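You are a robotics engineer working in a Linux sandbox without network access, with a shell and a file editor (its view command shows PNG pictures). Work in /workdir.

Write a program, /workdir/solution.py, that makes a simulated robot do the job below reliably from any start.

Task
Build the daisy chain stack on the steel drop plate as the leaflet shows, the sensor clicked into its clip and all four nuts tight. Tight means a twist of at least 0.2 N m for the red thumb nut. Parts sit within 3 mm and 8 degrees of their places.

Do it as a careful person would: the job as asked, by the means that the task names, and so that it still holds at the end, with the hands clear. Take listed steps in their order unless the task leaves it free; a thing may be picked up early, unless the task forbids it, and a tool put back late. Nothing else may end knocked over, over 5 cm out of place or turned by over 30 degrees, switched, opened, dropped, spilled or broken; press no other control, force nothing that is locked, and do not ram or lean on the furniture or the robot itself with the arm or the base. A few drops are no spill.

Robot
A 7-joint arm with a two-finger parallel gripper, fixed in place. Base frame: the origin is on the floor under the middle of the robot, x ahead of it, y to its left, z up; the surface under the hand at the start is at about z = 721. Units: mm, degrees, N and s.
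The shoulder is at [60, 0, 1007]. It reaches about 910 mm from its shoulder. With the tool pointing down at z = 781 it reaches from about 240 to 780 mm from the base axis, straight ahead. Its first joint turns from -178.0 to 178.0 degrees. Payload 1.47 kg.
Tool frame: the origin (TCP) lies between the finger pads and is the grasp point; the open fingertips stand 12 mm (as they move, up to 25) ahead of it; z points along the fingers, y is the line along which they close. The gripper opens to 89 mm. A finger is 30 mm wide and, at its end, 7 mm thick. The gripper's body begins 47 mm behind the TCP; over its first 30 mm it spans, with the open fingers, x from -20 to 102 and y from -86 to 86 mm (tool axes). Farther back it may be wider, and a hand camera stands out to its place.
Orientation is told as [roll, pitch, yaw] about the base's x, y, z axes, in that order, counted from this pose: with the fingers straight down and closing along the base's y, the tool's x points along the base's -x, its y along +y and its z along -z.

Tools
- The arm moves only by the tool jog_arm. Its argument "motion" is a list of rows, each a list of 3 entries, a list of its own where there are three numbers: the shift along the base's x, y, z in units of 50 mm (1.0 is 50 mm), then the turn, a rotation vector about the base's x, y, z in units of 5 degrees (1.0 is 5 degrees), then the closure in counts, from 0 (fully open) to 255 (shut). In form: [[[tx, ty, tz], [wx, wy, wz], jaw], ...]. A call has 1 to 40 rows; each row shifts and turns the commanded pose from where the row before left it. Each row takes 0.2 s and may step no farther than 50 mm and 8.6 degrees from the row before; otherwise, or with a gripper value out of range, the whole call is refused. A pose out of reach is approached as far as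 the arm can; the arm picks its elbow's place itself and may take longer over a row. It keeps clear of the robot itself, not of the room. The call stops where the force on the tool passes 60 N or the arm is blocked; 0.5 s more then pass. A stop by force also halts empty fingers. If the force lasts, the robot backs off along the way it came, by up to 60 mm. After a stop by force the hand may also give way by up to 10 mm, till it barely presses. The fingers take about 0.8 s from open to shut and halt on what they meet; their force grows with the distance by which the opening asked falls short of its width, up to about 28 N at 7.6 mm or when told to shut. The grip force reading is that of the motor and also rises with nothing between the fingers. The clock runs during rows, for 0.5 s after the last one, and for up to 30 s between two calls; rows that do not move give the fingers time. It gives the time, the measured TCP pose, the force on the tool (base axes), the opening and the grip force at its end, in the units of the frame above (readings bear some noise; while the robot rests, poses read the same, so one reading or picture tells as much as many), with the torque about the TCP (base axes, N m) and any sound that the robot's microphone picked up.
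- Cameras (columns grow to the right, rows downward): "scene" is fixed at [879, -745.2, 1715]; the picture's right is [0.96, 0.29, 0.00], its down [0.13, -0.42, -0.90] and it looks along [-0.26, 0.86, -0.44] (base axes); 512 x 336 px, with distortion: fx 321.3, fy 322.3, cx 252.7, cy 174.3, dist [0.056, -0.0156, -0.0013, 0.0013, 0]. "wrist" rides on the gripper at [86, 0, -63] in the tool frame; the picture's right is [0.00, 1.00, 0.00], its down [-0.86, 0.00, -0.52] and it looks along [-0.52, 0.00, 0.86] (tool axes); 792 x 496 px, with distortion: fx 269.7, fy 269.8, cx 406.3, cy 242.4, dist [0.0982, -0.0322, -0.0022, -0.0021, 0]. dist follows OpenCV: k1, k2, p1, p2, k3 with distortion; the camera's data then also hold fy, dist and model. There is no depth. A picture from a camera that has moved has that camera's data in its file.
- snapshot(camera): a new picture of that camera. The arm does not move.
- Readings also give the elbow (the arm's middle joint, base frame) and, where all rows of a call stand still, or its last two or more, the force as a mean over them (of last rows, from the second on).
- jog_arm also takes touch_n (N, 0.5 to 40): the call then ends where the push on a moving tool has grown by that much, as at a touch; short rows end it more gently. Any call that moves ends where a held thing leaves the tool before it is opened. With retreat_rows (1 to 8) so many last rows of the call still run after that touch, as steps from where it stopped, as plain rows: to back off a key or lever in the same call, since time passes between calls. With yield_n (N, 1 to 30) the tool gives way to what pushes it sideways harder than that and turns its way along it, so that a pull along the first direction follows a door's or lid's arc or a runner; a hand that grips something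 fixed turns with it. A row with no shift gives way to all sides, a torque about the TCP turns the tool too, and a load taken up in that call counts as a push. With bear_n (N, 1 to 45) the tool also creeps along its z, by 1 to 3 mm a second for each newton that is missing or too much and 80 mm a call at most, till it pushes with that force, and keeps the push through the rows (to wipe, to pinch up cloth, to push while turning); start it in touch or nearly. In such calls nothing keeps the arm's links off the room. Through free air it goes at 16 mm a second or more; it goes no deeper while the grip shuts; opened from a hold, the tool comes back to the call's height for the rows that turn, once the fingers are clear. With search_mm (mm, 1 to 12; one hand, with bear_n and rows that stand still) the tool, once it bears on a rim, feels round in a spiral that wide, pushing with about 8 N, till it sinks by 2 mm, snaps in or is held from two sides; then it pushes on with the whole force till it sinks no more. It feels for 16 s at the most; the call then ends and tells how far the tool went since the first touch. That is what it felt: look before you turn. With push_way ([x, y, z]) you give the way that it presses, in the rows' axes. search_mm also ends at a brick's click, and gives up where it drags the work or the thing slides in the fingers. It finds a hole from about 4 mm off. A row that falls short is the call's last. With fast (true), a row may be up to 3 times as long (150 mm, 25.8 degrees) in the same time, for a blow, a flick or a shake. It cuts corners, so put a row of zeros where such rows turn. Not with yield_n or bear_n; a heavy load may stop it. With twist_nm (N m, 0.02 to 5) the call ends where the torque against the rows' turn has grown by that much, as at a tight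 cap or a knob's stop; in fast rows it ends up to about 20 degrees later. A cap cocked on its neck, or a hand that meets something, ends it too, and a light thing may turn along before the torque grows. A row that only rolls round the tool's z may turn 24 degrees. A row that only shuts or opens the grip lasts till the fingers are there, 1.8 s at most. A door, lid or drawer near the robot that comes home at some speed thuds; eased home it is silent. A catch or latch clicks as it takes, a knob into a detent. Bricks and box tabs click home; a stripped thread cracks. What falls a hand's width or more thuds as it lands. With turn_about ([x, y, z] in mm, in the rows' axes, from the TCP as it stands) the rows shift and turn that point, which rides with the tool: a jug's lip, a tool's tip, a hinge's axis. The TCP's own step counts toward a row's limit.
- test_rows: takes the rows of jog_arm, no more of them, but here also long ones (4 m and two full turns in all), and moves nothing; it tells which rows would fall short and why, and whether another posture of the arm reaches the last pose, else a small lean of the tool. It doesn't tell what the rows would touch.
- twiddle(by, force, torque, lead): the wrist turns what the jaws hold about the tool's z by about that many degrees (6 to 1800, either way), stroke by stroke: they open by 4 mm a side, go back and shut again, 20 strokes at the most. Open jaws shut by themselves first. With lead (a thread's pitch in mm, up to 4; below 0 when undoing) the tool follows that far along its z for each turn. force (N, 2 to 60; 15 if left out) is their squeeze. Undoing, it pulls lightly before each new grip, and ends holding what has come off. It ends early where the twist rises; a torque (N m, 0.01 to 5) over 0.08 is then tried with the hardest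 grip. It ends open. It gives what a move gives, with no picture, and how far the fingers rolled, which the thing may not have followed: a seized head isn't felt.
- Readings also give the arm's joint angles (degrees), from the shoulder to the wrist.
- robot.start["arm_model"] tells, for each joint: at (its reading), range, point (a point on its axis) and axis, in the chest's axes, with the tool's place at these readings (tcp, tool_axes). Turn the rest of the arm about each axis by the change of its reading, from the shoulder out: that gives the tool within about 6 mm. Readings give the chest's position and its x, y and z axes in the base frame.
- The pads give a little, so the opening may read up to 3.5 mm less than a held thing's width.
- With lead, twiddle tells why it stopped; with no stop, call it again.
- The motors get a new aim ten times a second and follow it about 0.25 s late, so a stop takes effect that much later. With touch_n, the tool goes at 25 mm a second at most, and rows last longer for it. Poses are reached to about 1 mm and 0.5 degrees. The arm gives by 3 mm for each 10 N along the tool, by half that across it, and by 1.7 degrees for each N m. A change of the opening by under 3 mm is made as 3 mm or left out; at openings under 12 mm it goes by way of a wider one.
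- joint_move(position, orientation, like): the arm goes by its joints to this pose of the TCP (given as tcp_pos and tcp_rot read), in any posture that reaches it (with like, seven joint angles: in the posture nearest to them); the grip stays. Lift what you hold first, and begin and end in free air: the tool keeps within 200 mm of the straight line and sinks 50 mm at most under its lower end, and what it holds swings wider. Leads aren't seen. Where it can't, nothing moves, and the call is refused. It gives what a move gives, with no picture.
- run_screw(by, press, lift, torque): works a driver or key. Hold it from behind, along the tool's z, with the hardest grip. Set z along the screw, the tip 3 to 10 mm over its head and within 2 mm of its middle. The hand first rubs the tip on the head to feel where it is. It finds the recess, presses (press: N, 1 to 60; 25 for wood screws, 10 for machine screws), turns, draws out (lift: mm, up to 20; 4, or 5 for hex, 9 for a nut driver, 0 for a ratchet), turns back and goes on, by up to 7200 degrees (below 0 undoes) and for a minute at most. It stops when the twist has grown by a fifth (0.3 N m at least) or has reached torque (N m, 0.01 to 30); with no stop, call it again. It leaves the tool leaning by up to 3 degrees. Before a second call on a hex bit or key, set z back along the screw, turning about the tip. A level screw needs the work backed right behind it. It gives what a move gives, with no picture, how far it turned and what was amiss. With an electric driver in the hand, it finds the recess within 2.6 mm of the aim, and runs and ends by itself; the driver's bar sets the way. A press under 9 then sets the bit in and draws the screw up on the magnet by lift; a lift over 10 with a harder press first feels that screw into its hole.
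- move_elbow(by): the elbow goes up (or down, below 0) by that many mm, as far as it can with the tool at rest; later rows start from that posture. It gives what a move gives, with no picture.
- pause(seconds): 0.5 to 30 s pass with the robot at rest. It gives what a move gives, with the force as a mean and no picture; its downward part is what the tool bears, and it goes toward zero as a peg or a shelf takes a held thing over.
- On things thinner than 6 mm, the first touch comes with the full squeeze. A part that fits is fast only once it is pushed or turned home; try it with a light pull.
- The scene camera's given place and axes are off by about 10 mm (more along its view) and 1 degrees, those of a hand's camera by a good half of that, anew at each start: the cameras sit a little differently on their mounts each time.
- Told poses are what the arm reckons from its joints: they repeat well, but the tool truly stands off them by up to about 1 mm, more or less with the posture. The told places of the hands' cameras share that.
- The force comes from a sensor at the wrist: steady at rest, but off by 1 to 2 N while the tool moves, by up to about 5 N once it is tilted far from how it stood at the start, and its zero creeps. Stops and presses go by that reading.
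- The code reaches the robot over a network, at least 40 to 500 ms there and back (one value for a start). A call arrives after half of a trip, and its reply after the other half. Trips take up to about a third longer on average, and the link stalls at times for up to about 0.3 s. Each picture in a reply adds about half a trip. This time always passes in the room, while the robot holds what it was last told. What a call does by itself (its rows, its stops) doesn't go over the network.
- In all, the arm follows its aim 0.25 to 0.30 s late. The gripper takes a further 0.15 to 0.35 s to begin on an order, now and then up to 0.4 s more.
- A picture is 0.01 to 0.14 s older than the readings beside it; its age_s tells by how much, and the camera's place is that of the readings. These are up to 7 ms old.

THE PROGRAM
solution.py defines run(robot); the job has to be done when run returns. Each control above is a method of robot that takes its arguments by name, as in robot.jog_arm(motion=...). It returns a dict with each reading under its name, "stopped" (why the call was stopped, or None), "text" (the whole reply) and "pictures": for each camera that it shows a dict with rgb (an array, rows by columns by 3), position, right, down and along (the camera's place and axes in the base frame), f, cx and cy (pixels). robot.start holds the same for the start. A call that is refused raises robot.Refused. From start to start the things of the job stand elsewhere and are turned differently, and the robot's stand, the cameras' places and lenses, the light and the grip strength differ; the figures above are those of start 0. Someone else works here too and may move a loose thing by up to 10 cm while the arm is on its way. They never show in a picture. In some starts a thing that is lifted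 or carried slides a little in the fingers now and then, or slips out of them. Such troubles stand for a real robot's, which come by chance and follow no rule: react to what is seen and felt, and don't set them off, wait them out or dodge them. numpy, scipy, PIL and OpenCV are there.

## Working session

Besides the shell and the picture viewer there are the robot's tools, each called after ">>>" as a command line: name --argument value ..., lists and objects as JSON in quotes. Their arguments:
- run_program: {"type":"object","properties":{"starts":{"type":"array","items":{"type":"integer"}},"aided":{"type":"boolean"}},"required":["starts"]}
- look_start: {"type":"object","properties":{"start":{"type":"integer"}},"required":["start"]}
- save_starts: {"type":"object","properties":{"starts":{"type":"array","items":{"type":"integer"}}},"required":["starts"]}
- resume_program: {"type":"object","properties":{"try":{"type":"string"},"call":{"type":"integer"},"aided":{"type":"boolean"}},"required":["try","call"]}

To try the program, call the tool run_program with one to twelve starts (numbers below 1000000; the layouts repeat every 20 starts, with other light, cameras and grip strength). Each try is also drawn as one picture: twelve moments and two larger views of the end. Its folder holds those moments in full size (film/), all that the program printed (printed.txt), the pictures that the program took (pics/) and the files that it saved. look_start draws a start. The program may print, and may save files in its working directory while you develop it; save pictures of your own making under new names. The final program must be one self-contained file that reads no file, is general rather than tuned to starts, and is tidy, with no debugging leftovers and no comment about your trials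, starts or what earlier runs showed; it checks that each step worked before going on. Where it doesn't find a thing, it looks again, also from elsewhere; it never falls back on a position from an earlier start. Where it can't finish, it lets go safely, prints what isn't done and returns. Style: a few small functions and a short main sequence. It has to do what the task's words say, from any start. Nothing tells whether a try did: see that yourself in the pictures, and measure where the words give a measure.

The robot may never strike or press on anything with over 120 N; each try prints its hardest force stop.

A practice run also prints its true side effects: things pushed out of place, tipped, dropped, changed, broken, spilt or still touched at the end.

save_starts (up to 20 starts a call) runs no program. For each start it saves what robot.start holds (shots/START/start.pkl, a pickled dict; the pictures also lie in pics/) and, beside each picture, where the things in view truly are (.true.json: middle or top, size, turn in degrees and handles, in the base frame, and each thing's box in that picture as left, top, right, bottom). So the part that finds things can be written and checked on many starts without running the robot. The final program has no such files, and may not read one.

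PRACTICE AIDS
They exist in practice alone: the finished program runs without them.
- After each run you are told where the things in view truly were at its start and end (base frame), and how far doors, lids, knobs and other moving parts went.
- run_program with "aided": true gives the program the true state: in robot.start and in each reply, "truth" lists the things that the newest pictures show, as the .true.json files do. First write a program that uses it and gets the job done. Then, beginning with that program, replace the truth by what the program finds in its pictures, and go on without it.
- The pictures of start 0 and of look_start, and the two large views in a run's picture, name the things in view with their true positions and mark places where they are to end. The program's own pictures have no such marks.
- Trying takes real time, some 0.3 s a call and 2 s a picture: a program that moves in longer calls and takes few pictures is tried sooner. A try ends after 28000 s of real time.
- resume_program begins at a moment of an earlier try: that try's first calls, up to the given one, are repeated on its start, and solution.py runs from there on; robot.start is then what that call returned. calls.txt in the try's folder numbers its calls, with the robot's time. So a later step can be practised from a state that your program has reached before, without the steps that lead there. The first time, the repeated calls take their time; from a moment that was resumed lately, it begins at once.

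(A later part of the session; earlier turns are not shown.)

>>> run_program --starts '[46,47,48,49,51,38,39,60,64,70]' --aided true

```text
start 46: the program ran to its end; ended at 1012 s after 670 calls; force stops 0; side effects: none; picture: runs/016_start46/film.png
truly, at the start (base frame, mm): short silver spacer middle [704.0, -23.0, 733.0], turned -159.0 degrees; long brass spacer middle [620.0, 376.0, 739.0], turned 113.0 degrees; short silver spacer middle [579.0, -78.0, 733.0], turned -21.0 degrees; long brass spacer middle [489.0, 108.0, 739.0], turned -177.0 degrees; short silver spacer middle [388.0, 238.0, 733.0], turned 12.0 degrees; long brass spacer middle [316.0, -6.0, 739.0], turned 146.0 degrees; short silver spacer middle [615.0, 47.0, 739.0], turned 73.0 degrees; long brass spacer middle [378.0, 325.0, 739.0], turned -148.0 degrees; green daisy chain board middle [322.0, 437.0, 736.0], turned -112.0 degrees; blue daisy chain board middle [553.0, 470.0, 736.0], turned -178.0 degrees; red thumb nut middle [639.0, 217.0, 735.0], turned 7.0 degrees; red thumb nut middle [468.0, -109.0, 735.0], turned 18.0 degrees; red thumb nut middle [482.0, 26.0, 741.0], turned -144.0 degrees; red thumb nut middle [323.0, 146.0, 735.0], turned 140.0 degrees; purple shock sensor middle [637.0, 324.0, 735.0], turned 24.0 degrees; steel drop plate middle [472.0, 231.0, 758.0], turned -84.0 degrees
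truly, at the end (base frame, mm): short silver spacer middle [494.0, 305.0, 747.0], turned 10.0 degrees; long brass spacer middle [448.0, 188.0, 767.0], turned -177.0 degrees; green daisy chain board middle [471.0, 246.0, 761.0], turned -85.0 degrees; blue daisy chain board middle [528.0, 121.0, 756.0], turned -90.0 degrees; red thumb nut middle [468.0, -109.0, 735.0], turned 18.0 degrees; red thumb nut middle [482.0, 26.0, 741.0], turned -144.0 degrees; red thumb nut middle [323.0, 146.0, 735.0], turned 140.0 degrees; purple shock sensor middle [480.0, 152.0, 753.0], turned 96.0 degrees
Stopped: no loose blue board was found. Not fitted: blue board, thumb nut, thumb nut, thumb nut, thumb nut

start 47: the program ran to its end; ended at 1602 s after 971 calls; force stops 0; side effects: none; picture: runs/016_start47/film.png
truly, at the start (base frame, mm): short silver spacer middle [188.0, 343.0, 716.0], turned -35.0 degrees; long brass spacer middle [352.0, 515.0, 722.0], turned 100.0 degrees; short silver spacer middle [380.0, 453.0, 716.0], turned 123.0 degrees; long brass spacer middle [381.0, 133.0, 722.0], turned 32.0 degrees; short silver spacer middle [100.0, 477.0, 716.0], turned 26.0 degrees; long brass spacer middle [331.0, 208.0, 722.0], turned -6.0 degrees; short silver spacer middle [582.0, 424.0, 716.0], turned -25.0 degrees; long brass spacer middle [156.0, 371.0, 722.0], turned 116.0 degrees; green daisy chain board middle [10.0, 618.0, 719.0], turned 145.0 degrees; blue daisy chain board middle [313.0, 657.0, 719.0], turned 125.0 degrees; red thumb nut middle [602.0, 616.0, 718.0], turned -176.0 degrees; red thumb nut middle [80.0, 424.0, 718.0], turned 138.0 degrees; red thumb nut middle [532.0, 285.0, 718.0], turned 159.0 degrees; red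 thumb nut middle [278.0, 314.0, 718.0], turned -37.0 degrees; purple shock sensor middle [144.0, 568.0, 718.0], turned -173.0 degrees; steel drop plate middle [248.0, 487.0, 741.0], turned -41.0 degrees
truly, at the end (base frame, mm): short silver spacer middle [297.0, 482.0, 730.0], turned -50.0 degrees; long brass spacer middle [260.0, 438.0, 750.0], turned 44.0 degrees; short silver spacer middle [260.0, 439.0, 730.0], turned -165.0 degrees; green daisy chain board middle [237.0, 497.0, 745.0], turned -41.0 degrees; blue daisy chain board middle [237.0, 497.0, 770.0], turned -41.0 degrees; red thumb nut middle [464.0, 212.0, 718.0], turned 122.0 degrees; red thumb nut middle [213.0, 556.0, 771.0], turned -161.0 degrees; purple shock sensor middle [308.0, 435.0, 737.0], turned -40.0 degrees; red banana plug middle [527.0, 235.0, 717.0], turned 30.0 degrees; red test lead middle [573.0, 128.0, 713.0]; yellow banana plug middle [642.0, 149.0, 716.0], turned -36.0 degrees; red banana plug middle [656.0, 238.0, 716.0], turned -29.0 degrees; yellow test lead middle [598.0, 23.0, 713.0]; steel drop plate middle [248.0, 487.0, 741.0], turned -41.0 degrees
Stopped: the arm didn't get where it was sent. Not fitted: thumb nut

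start 48: the program ran to its end; ended at 784 s after 588 calls; force stops 2, the hardest at 83 N; side effects: none; picture: runs/016_start48/film.png
truly, at the start (base frame, mm): short silver spacer middle [501.0, 464.0, 719.0], turned 3.0 degrees; long brass spacer middle [459.0, 365.0, 731.0], turned -175.0 degrees; short silver spacer middle [382.0, 409.0, 719.0], turned 66.0 degrees; long brass spacer middle [449.0, 507.0, 725.0], turned -163.0 degrees; short silver spacer middle [430.0, 137.0, 719.0], turned -111.0 degrees; long brass spacer middle [457.0, 281.0, 731.0], turned 104.0 degrees; short silver spacer middle [170.0, 390.0, 719.0], turned 151.0 degrees; long brass spacer middle [546.0, 441.0, 725.0], turned 162.0 degrees; green daisy chain board middle [34.0, 497.0, 721.0], turned 4.0 degrees; blue daisy chain board middle [115.0, 654.0, 721.0], turned -60.0 degrees; red thumb nut middle [361.0, 593.0, 720.0], turned -69.0 degrees; red thumb nut middle [535.0, 277.0, 720.0], turned -46.0 degrees; red thumb nut middle [408.0, 464.0, 720.0], turned 49.0 degrees; red thumb nut middle [320.0, 327.0, 720.0], turned 155.0 degrees; purple shock sensor middle [311.0, 536.0, 721.0], turned 154.0 degrees; steel drop plate middle [258.0, 455.0, 743.0], turned -38.0 degrees
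truly, at the end (base frame, mm): short silver spacer middle [308.0, 453.0, 733.0], turned 91.0 degrees; long brass spacer middle [459.0, 365.0, 731.0], turned -175.0 degrees; short silver spacer middle [363.0, 472.0, 719.0], turned 86.0 degrees; short silver spacer middle [220.0, 522.0, 733.0], turned -57.0 degrees; long brass spacer middle [457.0, 281.0, 731.0], turned 104.0 degrees; short silver spacer middle [184.0, 476.0, 733.0], turned 139.0 degrees; green daisy chain board middle [34.0, 497.0, 721.0], turned 4.0 degrees; blue daisy chain board middle [114.0, 655.0, 721.0], turned -60.0 degrees; red thumb nut middle [361.0, 593.0, 720.0], turned -69.0 degrees; red thumb nut middle [408.0, 464.0, 720.0], turned 49.0 degrees; red thumb nut middle [320.0, 327.0, 720.0], turned 155.0 degrees; purple shock sensor middle [320.0, 406.0, 739.0], turned 142.0 degrees; steel drop plate middle [258.0, 455.0, 743.0], turned -38.0 degrees; daisy chain stack leaflet middle [491.0, 701.0, 845.0], turned -33.0 degrees
Stopped: the silver spacer has moved. Not fitted: silver spacer, green board, brass spacer, brass spacer, brass spacer, brass spacer, blue board, thumb nut, thumb nut, thumb nut, thumb nut

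start 49: the program ran to its end; ended at 1268 s after 893 calls; force stops 0; side effects: none; picture: runs/016_start49/film.png
truly, at the start (base frame, mm): short silver spacer middle [425.0, 554.0, 727.0], turned 14.0 degrees; long brass spacer middle [624.0, 281.0, 733.0], turned -154.0 degrees; short silver spacer middle [479.0, 72.0, 727.0], turned 169.0 degrees; long brass spacer middle [677.0, 280.0, 733.0], turned -44.0 degrees; long brass spacer middle [629.0, 399.0, 733.0], turned 125.0 degrees; long brass spacer middle [398.0, 147.0, 733.0], turned 100.0 degrees; green daisy chain board middle [262.0, 335.0, 729.0], turned -45.0 degrees; blue daisy chain board middle [193.0, 636.0, 729.0], turned -44.0 degrees; red thumb nut middle [383.0, 597.0, 728.0], turned -30.0 degrees; red thumb nut middle [662.0, 473.0, 728.0], turned 133.0 degrees; red thumb nut middle [311.0, 602.0, 728.0], turned -132.0 degrees; red thumb nut middle [452.0, 493.0, 728.0], turned 179.0 degrees; red test lead middle [517.0, 108.0, 723.0]; red banana plug middle [593.0, 219.0, 727.0], turned -55.0 degrees; red banana plug middle [641.0, 110.0, 727.0], turned -75.0 degrees; steel drop plate middle [315.0, 463.0, 751.0], turned -45.0 degrees
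truly, at the end (base frame, mm): long brass spacer middle [244.0, 494.0, 760.0], turned -38.0 degrees; short silver spacer middle [323.0, 414.0, 741.0], turned -143.0 degrees; long brass spacer middle [322.0, 414.0, 760.0], turned -177.0 degrees; short silver spacer middle [244.0, 493.0, 741.0], turned -44.0 degrees; green daisy chain board middle [305.0, 474.0, 755.0], turned -45.0 degrees; blue daisy chain board middle [303.0, 474.0, 780.0], turned -46.0 degrees; red thumb nut middle [244.0, 494.0, 781.0], turned -99.0 degrees; red thumb nut middle [322.0, 414.0, 781.0], turned 46.0 degrees; red thumb nut middle [285.0, 534.0, 781.0], turned 138.0 degrees; red thumb nut middle [364.0, 454.0, 781.0], turned 18.0 degrees; purple shock sensor middle [370.0, 406.0, 747.0], turned 134.0 degrees; steel drop plate middle [315.0, 462.0, 751.0], turned -46.0 degrees; red banana plug middle [593.0, 219.0, 727.0], turned -55.0 degrees; daisy chain stack leaflet middle [540.0, 697.0, 853.0], turned -46.0 degrees; red test lead middle [515.0, 113.0, 723.0]

start 51: the program ran to its end; ended at 1364 s after 881 calls; force stops 0; side effects: none; picture: runs/016_start51/film.png
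truly, at the start (base frame, mm): short silver spacer middle [671.0, 365.0, 720.0], turned -143.0 degrees; long brass spacer middle [280.0, 398.0, 726.0], turned 161.0 degrees; short silver spacer middle [426.0, 547.0, 720.0], turned 50.0 degrees; long brass spacer middle [281.0, 316.0, 726.0], turned 127.0 degrees; long brass spacer middle [482.0, 298.0, 732.0], turned 88.0 degrees; short silver spacer middle [350.0, 559.0, 720.0], turned -129.0 degrees; long brass spacer middle [344.0, 280.0, 726.0], turned -37.0 degrees; green daisy chain board middle [77.0, 520.0, 722.0], turned -79.0 degrees; blue daisy chain board middle [209.0, 678.0, 722.0], turned -44.0 degrees; red thumb nut middle [384.0, 305.0, 721.0], turned -28.0 degrees; red thumb nut middle [578.0, 222.0, 721.0], turned -94.0 degrees; red thumb nut middle [467.0, 520.0, 721.0], turned -116.0 degrees; red thumb nut middle [548.0, 390.0, 727.0], turned -57.0 degrees; red test lead middle [641.0, 90.0, 716.0]; red banana plug middle [707.0, 179.0, 720.0], turned -51.0 degrees; red banana plug middle [726.0, 176.0, 720.0], turned -38.0 degrees
truly, at the end (base frame, mm): short silver spacer middle [347.0, 407.0, 734.0], turned 77.0 degrees; short silver spacer middle [259.0, 476.0, 734.0], turned -148.0 degrees; long brass spacer middle [259.0, 476.0, 753.0], turned 135.0 degrees; long brass spacer middle [347.0, 407.0, 753.0], turned 92.0 degrees; green daisy chain board middle [321.0, 465.0, 748.0], turned -38.0 degrees; blue daisy chain board middle [320.0, 464.0, 773.0], turned -38.0 degrees; red thumb nut middle [295.0, 522.0, 774.0], turned 25.0 degrees; red thumb nut middle [347.0, 407.0, 774.0], turned 70.0 degrees; red thumb nut middle [383.0, 452.0, 774.0], turned 159.0 degrees; red thumb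 nut middle [259.0, 476.0, 774.0], turned 20.0 degrees; purple shock sensor middle [395.0, 406.0, 740.0], turned 142.0 degrees; steel drop plate middle [333.0, 454.0, 744.0], turned -38.0 degrees; daisy chain stack leaflet middle [612.0, 638.0, 846.0], turned -30.0 degrees; red banana plug middle [707.0, 179.0, 720.0], turned -51.0 degrees; red test lead middle [641.0, 90.0, 716.0]

start 38: the program ran to its end; ended at 1633 s after 1036 calls; force stops 0; side effects: none; picture: runs/016_start38/film.png
truly, at the start (base frame, mm): short silver spacer middle [441.0, 455.0, 724.0], turned -147.0 degrees; long brass spacer middle [227.0, 405.0, 730.0], turned 60.0 degrees; short silver spacer middle [448.0, 363.0, 730.0], turned 76.0 degrees; long brass spacer middle [499.0, 502.0, 730.0], turned 72.0 degrees; short silver spacer middle [202.0, 442.0, 724.0], turned -44.0 degrees; short silver spacer middle [514.0, 541.0, 724.0], turned 40.0 degrees; long brass spacer middle [437.0, 303.0, 736.0], turned 88.0 degrees; green daisy chain board middle [105.0, 587.0, 726.0], turned -9.0 degrees; blue daisy chain board middle [265.0, 793.0, 726.0], turned 134.0 degrees; red thumb nut middle [655.0, 451.0, 725.0], turned -168.0 degrees; red thumb nut middle [332.0, 356.0, 725.0], turned -38.0 degrees; red thumb nut middle [553.0, 217.0, 725.0], turned 136.0 degrees; red thumb nut middle [599.0, 280.0, 725.0], turned 22.0 degrees; purple shock sensor middle [460.0, 581.0, 726.0], turned 58.0 degrees; steel drop plate middle [312.0, 497.0, 748.0], turned -44.0 degrees
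truly, at the end (base frame, mm): short silver spacer middle [240.0, 527.0, 738.0], turned 73.0 degrees; long brass spacer middle [240.0, 528.0, 757.0], turned -96.0 degrees; long brass spacer middle [318.0, 448.0, 757.0], turned 108.0 degrees; green daisy chain board middle [300.0, 507.0, 752.0], turned -46.0 degrees; blue daisy chain board middle [300.0, 508.0, 778.0], turned -46.0 degrees; red thumb nut middle [360.0, 488.0, 779.0], turned 35.0 degrees; red thumb nut middle [282.0, 568.0, 779.0], turned 112.0 degrees; red thumb nut middle [318.0, 447.0, 779.0], turned -74.0 degrees; red thumb nut middle [240.0, 528.0, 779.0], turned 178.0 degrees; purple shock sensor middle [366.0, 440.0, 744.0], turned -44.0 degrees; steel drop plate middle [311.0, 496.0, 748.0], turned -46.0 degrees; daisy chain stack leaflet middle [588.0, 701.0, 851.0], turned -43.0 degrees; red test lead middle [566.0, 138.0, 720.0]; red banana plug middle [667.0, 242.0, 724.0], turned -71.0 degrees; red banana plug middle [618.0, 165.0, 724.0], turned -80.0 degrees; yellow banana plug middle [659.0, 190.0, 724.0], turned -101.0 degrees

start 39: the program ran to its end; ended at 1366 s after 996 calls; force stops 0; side effects: none; picture: runs/016_start39/film.png
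truly, at the start (base frame, mm): short silver spacer middle [89.0, 502.0, 732.0], turned 87.0 degrees; long brass spacer middle [360.0, 544.0, 738.0], turned 122.0 degrees; short silver spacer middle [310.0, 660.0, 732.0], turned 125.0 degrees; long brass spacer middle [457.0, 222.0, 738.0], turned -4.0 degrees; short silver spacer middle [308.0, 237.0, 732.0], turned -120.0 degrees; long brass spacer middle [93.0, 422.0, 738.0], turned -84.0 degrees; short silver spacer middle [268.0, 686.0, 732.0], turned 42.0 degrees; long brass spacer middle [346.0, 624.0, 738.0], turned 105.0 degrees; green daisy chain board middle [17.0, 672.0, 734.0], turned 135.0 degrees; blue daisy chain board middle [135.0, 750.0, 734.0], turned 148.0 degrees; red thumb nut middle [241.0, 292.0, 733.0], turned -176.0 degrees; red thumb nut middle [496.0, 331.0, 733.0], turned -178.0 degrees; red thumb nut middle [516.0, 538.0, 733.0], turned -82.0 degrees; red thumb nut middle [378.0, 374.0, 740.0], turned 96.0 degrees; purple shock sensor middle [132.0, 612.0, 734.0], turned -46.0 degrees; steel drop plate middle [230.0, 533.0, 756.0], turned -40.0 degrees
truly, at the end (base frame, mm): long brass spacer middle [243.0, 486.0, 765.0], turned 39.0 degrees; short silver spacer middle [157.0, 557.0, 746.0], turned -80.0 degrees; long brass spacer middle [157.0, 558.0, 765.0], turned -43.0 degrees; short silver spacer middle [243.0, 486.0, 746.0], turned 153.0 degrees; green daisy chain board middle [219.0, 544.0, 760.0], turned -40.0 degrees; blue daisy chain board middle [219.0, 543.0, 785.0], turned -40.0 degrees; red thumb nut middle [280.0, 530.0, 786.0], turned -33.0 degrees; red thumb nut middle [243.0, 486.0, 786.0], turned 26.0 degrees; red thumb nut middle [157.0, 557.0, 786.0],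 turned -129.0 degrees; red thumb nut middle [194.0, 602.0, 786.0], turned 79.0 degrees; purple shock sensor middle [291.0, 483.0, 752.0], turned -39.0 degrees; steel drop plate middle [231.0, 534.0, 756.0], turned -40.0 degrees; daisy chain stack leaflet middle [405.0, 824.0, 858.0], turned -38.0 degrees; red banana plug middle [553.0, 283.0, 732.0], turned -10.0 degrees; red banana plug middle [611.0, 281.0, 732.0], turned -22.0 degrees

start 60: the program ran to its end; ended at 1340 s after 991 calls; force stops 0; side effects: none; picture: runs/016_start60/film.png
truly, at the start (base frame, mm): short silver spacer middle [575.0, 107.0, 727.0], turned 97.0 degrees; long brass spacer middle [501.0, 48.0, 733.0], turned -11.0 degrees; short silver spacer middle [384.0, 263.0, 727.0], turned -134.0 degrees; long brass spacer middle [672.0, 185.0, 733.0], turned 96.0 degrees; short silver spacer middle [521.0, 422.0, 727.0], turned 19.0 degrees; long brass spacer middle [669.0, 334.0, 733.0], turned 76.0 degrees; short silver spacer middle [505.0, 367.0, 727.0], turned 122.0 degrees; long brass spacer middle [390.0, 141.0, 733.0], turned -80.0 degrees; green daisy chain board middle [160.0, 468.0, 729.0], turned -82.0 degrees; blue daisy chain board middle [278.0, 623.0, 729.0], turned 11.0 degrees; red thumb nut middle [523.0, 319.0, 735.0], turned 55.0 degrees; red thumb nut middle [264.0, 258.0, 729.0], turned -124.0 degrees; red thumb nut middle [336.0, 230.0, 729.0], turned 4.0 degrees; red thumb nut middle [568.0, 243.0, 735.0], turned -75.0 degrees; purple shock sensor middle [404.0, 525.0, 729.0], turned -177.0 degrees; steel drop plate middle [360.0, 387.0, 751.0], turned -43.0 degrees
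truly, at the end (base frame, mm): short silver spacer middle [369.0, 339.0, 741.0], turned 132.0 degrees; long brass spacer middle [287.0, 415.0, 761.0], turned 41.0 degrees; long brass spacer middle [369.0, 339.0, 761.0], turned -145.0 degrees; short silver spacer middle [287.0, 415.0, 741.0], turned -97.0 degrees; green daisy chain board middle [348.0, 399.0, 755.0], turned -43.0 degrees; blue daisy chain board middle [348.0, 398.0, 781.0], turned -43.0 degrees; red thumb nut middle [327.0, 457.0, 782.0], turned -136.0 degrees; red thumb nut middle [287.0, 415.0, 782.0], turned -30.0 degrees; red thumb nut middle [409.0, 381.0, 782.0], turned 130.0 degrees; red thumb nut middle [369.0, 338.0, 782.0], turned 96.0 degrees; purple shock sensor middle [417.0, 333.0, 747.0], turned -41.0 degrees; steel drop plate middle [360.0, 387.0, 751.0], turned -43.0 degrees; daisy chain stack leaflet middle [585.0, 604.0, 854.0], turned -45.0 degrees; red test lead middle [621.0, 42.0, 724.0]; red banana plug middle [720.0, 138.0, 727.0], turned -51.0 degrees

start 64: the program ran to its end; ended at 1028 s after 615 calls; force stops 0; side effects: none; picture: runs/016_start64/film.png
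truly, at the start (base frame, mm): short silver spacer middle [396.0, 296.0, 730.0], turned -89.0 degrees; long brass spacer middle [439.0, 541.0, 736.0], turned 90.0 degrees; long brass spacer middle [513.0, 536.0, 736.0], turned 78.0 degrees; short silver spacer middle [680.0, 295.0, 730.0], turned 30.0 degrees; long brass spacer middle [468.0, 465.0, 736.0], turned 104.0 degrees; short silver spacer middle [310.0, 337.0, 730.0], turned 126.0 degrees; long brass spacer middle [240.0, 354.0, 736.0], turned -178.0 degrees; green daisy chain board middle [312.0, 782.0, 732.0], turned 44.0 degrees; blue daisy chain board middle [247.0, 648.0, 732.0], turned -32.0 degrees; red thumb nut middle [500.0, 293.0, 737.0], turned -120.0 degrees; red thumb nut middle [720.0, 247.0, 731.0], turned 1.0 degrees; red thumb nut middle [532.0, 140.0, 731.0], turned 168.0 degrees; red thumb nut middle [336.0, 285.0, 731.0], turned -166.0 degrees; purple shock sensor middle [419.0, 624.0, 732.0], turned 70.0 degrees; steel drop plate middle [373.0, 452.0, 754.0], turned -46.0 degrees
truly, at the end (base frame, mm): short silver spacer middle [344.0, 523.0, 744.0], turned -69.0 degrees; long brass spacer middle [439.0, 541.0, 736.0], turned 90.0 degrees; short silver spacer middle [302.0, 484.0, 744.0], turned -120.0 degrees; long brass spacer middle [513.0, 536.0, 736.0], turned 78.0 degrees; short silver spacer middle [380.0, 402.0, 744.0], turned -107.0 degrees; long brass spacer middle [468.0, 465.0, 736.0], turned 104.0 degrees; short silver spacer middle [422.0, 442.0, 744.0], turned 138.0 degrees; long brass spacer middle [240.0, 354.0, 736.0], turned -178.0 degrees; green daisy chain board middle [246.0, 532.0, 740.0], turned 137.0 degrees; blue daisy chain board middle [247.0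, 648.0, 732.0], turned -32.0 degrees; red thumb nut middle [500.0, 293.0, 737.0], turned -120.0 degrees; red thumb nut middle [720.0, 247.0, 731.0], turned 1.0 degrees; red thumb nut middle [532.0, 140.0, 731.0], turned 168.0 degrees; red thumb nut middle [336.0, 285.0, 731.0], turned -166.0 degrees; purple shock sensor middle [428.0, 395.0, 750.0], turned 135.0 degrees
Stopped: no loose green board was found. Not fitted: green board, brass spacer, brass spacer, brass spacer, brass spacer, blue board, thumb nut, thumb nut, thumb nut, thumb nut

start 70: the program ran to its end; ended at 1463 s after 1099 calls; force stops 0; side effects: none; picture: runs/016_start70/film.png
truly, at the start (base frame, mm): short silver spacer middle [488.0, 596.0, 718.0], turned 85.0 degrees; long brass spacer middle [347.0, 267.0, 724.0], turned -46.0 degrees; short silver spacer middle [283.0, 419.0, 718.0], turned -164.0 degrees; long brass spacer middle [530.0, 261.0, 730.0], turned 28.0 degrees; long brass spacer middle [571.0, 408.0, 724.0], turned 174.0 degrees; short silver spacer middle [520.0, 482.0, 718.0], turned -174.0 degrees; long brass spacer middle [677.0, 213.0, 724.0], turned 66.0 degrees; green daisy chain board middle [168.0, 515.0, 720.0], turned -65.0 degrees; blue daisy chain board middle [379.0, 726.0, 720.0], turned -162.0 degrees; red thumb nut middle [664.0, 378.0, 719.0], turned 161.0 degrees; red thumb nut middle [481.0, 49.0, 719.0], turned -162.0 degrees; red thumb nut middle [603.0, 309.0, 725.0], turned 91.0 degrees; red thumb nut middle [467.0, 284.0, 720.0], turned -14.0 degrees; purple shock sensor middle [465.0, 546.0, 720.0], turned 47.0 degrees
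truly, at the end (base frame, mm): short silver spacer middle [346.0, 467.0, 732.0], turned -72.0 degrees; long brass spacer middle [345.0, 468.0, 751.0], turned 67.0 degrees; short silver spacer middle [415.0, 379.0, 732.0], turned 97.0 degrees; long brass spacer middle [415.0, 380.0, 751.0], turned -61.0 degrees; green daisy chain board middle [403.0, 442.0, 746.0], turned -52.0 degrees; blue daisy chain board middle [403.0, 442.0, 772.0], turned -52.0 degrees; red thumb nut middle [415.0, 380.0, 772.0], turned 14.0 degrees; red thumb nut middle [345.0, 468.0, 772.0], turned -18.0 degrees; red thumb nut middle [460.0, 416.0, 772.0], turned 148.0 degrees; red thumb nut middle [391.0, 504.0, 772.0], turned -137.0 degrees; purple shock sensor middle [461.0, 367.0, 738.0], turned 129.0 degrees; steel drop plate middle [413.0, 429.0, 742.0], turned -52.0 degrees; daisy chain stack leaflet middle [674.0, 581.0, 845.0], turned -50.0 degrees; red banana plug middle [665.0, 124.0, 718.0], turned -48.0 degrees; red test lead middle [598.0, 31.0, 714.0]; red banana plug middle [702.0, 99.0, 718.0], turned -56.0 degrees
```

```bash
cd /workdir && ls && ls tries* 2>/dev/null | tail -20; cat dev/M; wc -l src/*
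```

```text
dev
pics
runs
shots
solution.py
src
start0
#!/bin/bash
# M runprefix : mishaps and step times
for d in /workdir/runs/$1*; do echo "== $(basename $d) done at: $(grep DONE $d/log.txt | awk '{printf "%s ",$2}')"; grep "MISHAP\|INJECTED\|NUTCHECK\|REFUSED\|CRASH\|Error" $d/log.txt | sed -E 's/MISHAP //; s/fetch\.//; s/__init__//' | cut -c1-150 | awk '{k=$0; sub(/^[0-9]+ [0-9]+ /,"",k); if(k==p){printf ",%s",$1}else{printf "\n  %s @%s",k,$1}; p=k} END{print ""}' | grep .; done
  250 src/a_shapes.py
  176 src/b_views.py
  181 src/c_find.py
  143 src/d_arm.py
  224 src/e_bench.py
  422 src/f_job.py
 1396 total
```

```bash
cd /workdir && dev/M 016 2>&1 | cut -c1-220 | head -150
```

```text
== 016_start38 done at: 236 322 364 405 484 533 583 622 672 713 879 1025 1234 1380 1524 
  put_on.line_up.follow_plate.look_at.travel.move. the silver spacer slipped out of the fingers @148
  lower_home the blue board didn't go home @517
  put_on.line_up.follow_plate.look_at.travel.move. the thumb nut slipped out of the fingers @680
  NUTCHECK [121.0, -0.02, 121.0, '0.17:1', '0.12:1', '0.19:1', '0.23:2', '0.26:3', '0.26:5', '0.27:7', '0.35:9'] @952
  NUTCHECK [41.0, -0.12, 41.0, '0.19:0', '0.25:0', '0.21:1', '0.10:1', '0.14:1', '0.15:1', '0.24:1', '0.25:1', '0.30:3', '0.37:5'] @983
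  NUTCHECK [-180.0, -0.04, -180.0, '0.23:0', '0.20:0', '0.17:0', '0.07:0', '0.23:0', '0.25:0', '0.30:1', '0.42:1'] @1010
  NUTCHECK [-69.0, 0.0, -69.0, '0.19:0', '0.12:0', '0.15:0', '0.22:0', '0.31:2', '0.30:3', '0.33:5'] @1035
== 016_start39 done at: 163 198 291 327 400 485 521 564 597 632 678 826 960 1139 1286 
  pick.grasp the silver spacer has moved @147
  locate.look_closely.look_at.travel.move the arm didn't get where it was sent @301
  NUTCHECK [80.0, 0.08, 80.0, '0.35:1'] @910
  NUTCHECK [-31.0, -0.01, -31.0, '0.11:0', '0.07:0', '0.17:0', '0.21:0', '0.30:1', '0.31:1', '0.25:1', '0.28:1', '0.20:2', '0.19:2', '0.17:2',  @945
  NUTCHECK [-128.0, 0.02, -128.0, '0.26:0', '0.34:0'] @960
  NUTCHECK [27.0, -0.08, 27.0, '0.15:0', '0.14:0', '0.05:0', '0.11:0', '0.18:0', '0.30:0', '0.29:0', '0.29:0', '0.28:1', '0.24:1', '0.25:1', '0 @995
== 016_start46 done at: 251 291 332 375 422 483 521 559 605 644 
  INJECTED DROP set_down.travel.move [103.84 149.14  95.02] @81
  set_down.travel.move. the sensor slipped out of the fingers @82
  INJECTED DROP put_on.line_up.travel.move [108.02  38.66 120.09] @460
  put_on.line_up.travel.move. the blue board slipped out of the fingers @461
  locate no loose blue board was found @495,524,553,582,611,640,669
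== 016_start47 done at: 189 268 316 368 418 472 514 556 597 644 707 872 1044 1213 
  pick.grasp the silver spacer has moved @113
  put_on.line_up.follow_plate.look_at.travel.move the arm didn't get where it was sent @761,790,819,848,877,906,935,964
== 016_start48 done at: 243 329 365 416 
  INJECTED DROP set_down.travel.move [  36.03 -120.36   91.22] @60
  set_down.travel.move. the sensor slipped out of the fingers @61,86
  put_on.line_up.follow_plate.look_at.travel.move. the silver spacer slipped out of the fingers @186
  pick.grasp.travel.move the arm didn't get where it was sent @202
  locate.look_closely.plan_grasp.choose it is out of reach @371
  pick.grasp the silver spacer has moved @426
  pick.grasp.travel.move the arm didn't get where it was sent @448
  locate no loose silver spacer was found @496
  pick.grasp the silver spacer has moved @513
  pick.rise.move. the silver spacer slipped out of the fingers @545
  pick.grasp something is in the fingers' way @563
  pick.grasp the silver spacer has moved @586
== 016_start49 done at: 218 267 300 337 372 410 457 492 533 571 610 748 882 1027 1193 
  pick.grasp the sensor has moved @53
  NUTCHECK [139.0, 0.14, 139.0, '0.37:1'] @819
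  NUTCHECK [19.0, 0.05, 19.0, '0.15:0', '0.12:0', '0.28:0', '0.36:1'] @838
  NUTCHECK [-94.0, -0.11, -94.0, '0.31:0', '0.23:0', '0.26:1', '0.21:1', '0.21:1', '0.18:1', '0.26:1', '0.32:1', '0.31:3', '0.36:5'] @869
  NUTCHECK [54.0, -0.07, 54.0, '0.13:0', '0.27:1', '0.30:3', '0.22:5', '0.31:6', '0.33:8'] @892
== 016_start51 done at: 213 255 305 352 429 481 527 566 605 643 689 824 977 1117 1262 
  NUTCHECK [31.0, -0.08, 31.0, '0.15:0', '0.23:0', '0.23:1', '0.32:2', '0.31:4', '0.34:6'] @801
  NUTCHECK [163.0, -0.03, 163.0, '0.18:0', '0.21:1', '0.10:1', '0.15:1', '0.23:1', '0.27:2', '0.35:3'] @826
  NUTCHECK [22.0, -0.1, 22.0, '0.24:0', '0.21:1', '0.14:1', '0.22:1', '0.21:1', '0.18:1', '0.17:1', '0.25:2', '0.34:2'] @855
  NUTCHECK [73.0, -0.12, 73.0, '0.23:0', '0.21:0', '0.14:0', '0.15:0', '0.28:0', '0.32:1', '0.37:2'] @880
== 016_start60 done at: 173 205 236 275 309 463 499 542 574 613 652 870 1008 1133 1270 
  put_on.line_up the green board has slid in the fingers @264,304
  pick.rise.move. the thumb nut slipped out of the fingers @534
  NUTCHECK [-135.0, 0.04, -135.0, '0.24:0', '0.22:0', '0.14:0', '0.13:0', '0.09:0', '0.23:0', '0.26:0', '0.37:1'] @933
  NUTCHECK [131.0, 0.05, 131.0, '0.18:0', '0.19:0', '0.34:1'] @950
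  NUTCHECK [-25.0, -0.01, -25.0, '0.29:2', '0.27:3', '0.36:5'] @967
  NUTCHECK [97.0, 0.05, 97.0, '0.19:0', '0.13:0', '0.12:0', '0.22:0', '0.29:0', '0.34:1'] @990
== 016_start64 done at: 348 393 440 488 534 
  INJECTED DROP put_on.line_up.follow_plate.look_at.travel.move [-139.59  -73.33   80.3 ] @102
  put_on.line_up.follow_plate.look_at.travel.move. the sensor slipped out of the fingers @103
  pick.grasp the sensor has moved @147
  INJECTED DROP put_on.line_up.travel.move [ 40.89 -29.32  87.8 ] @307
  put_on.line_up.travel.move. the silver spacer slipped out of the fingers @308
  INJECTED DROP put_on.line_up.follow_plate.look_at.travel.move [-139.66  -42.03  119.06] @333
  put_on.line_up.follow_plate.look_at.travel.move. the green board slipped out of the fingers @334
  locate no loose green board was found @369
  pick.grasp something is in the fingers' way @409
  locate no loose green board was found @444,473,529,558,614
== 016_start70 done at: 211 248 291 358 394 433 472 530 556 597 749 873 1012 1202 1387 
  pick.grasp the sensor has moved @53
  INJECTED DROP put_on.line_up.travel.move [-72.51  29.    83.  ] @344
  put_on.line_up.travel.move. the brass spacer slipped out of the fingers @345
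  pick.grasp the brass spacer has moved @363
  INJECTED DROP put_on.line_up.travel.move [-72.33 -28.77  83.  ] @424
  put_on.line_up.travel.move. the brass spacer slipped out of the fingers @425
  INJECTED DROP put_on.line_up.follow_plate.look_at.travel.move [-251.33  161.51  119.22] @483
  put_on.line_up.follow_plate.look_at.travel.move. the blue board slipped out of the fingers @484
  put_on.line_up.follow_plate.look_at.travel.move the arm didn't get where it was sent @536
  INJECTED DROP put_on.line_up.follow_plate.look_at.travel.move [ 341.36 -113.36   85.8 ] @786
  put_on.line_up.follow_plate.look_at.travel.move. the thumb nut slipped out of the fingers @787
  NUTCHECK [-135.0, -0.07, -135.0, '0.20:1', '0.18:1', '0.15:1', '0.13:1', '0.18:1', '0.29:1', '0.34:2'] @1023
  NUTCHECK [149.0, 0.1, 149.0, '0.28:0', '0.26:0', '0.24:1', '0.19:1', '0.16:1', '0.11:1', '0.22:1', '0.30:1', '0.36:1'] @1052
  NUTCHECK [-14.0, 0.05, -14.0, '0.25:0', '0.21:1', '0.18:1', '0.17:1', '0.09:1', '0.19:1', '0.26:1', '0.28:2', '0.36:4'] @1081
  NUTCHECK [15.0, 0.01, 15.0, '0.15:0', '0.22:1', '0.35:1'] @1098
```

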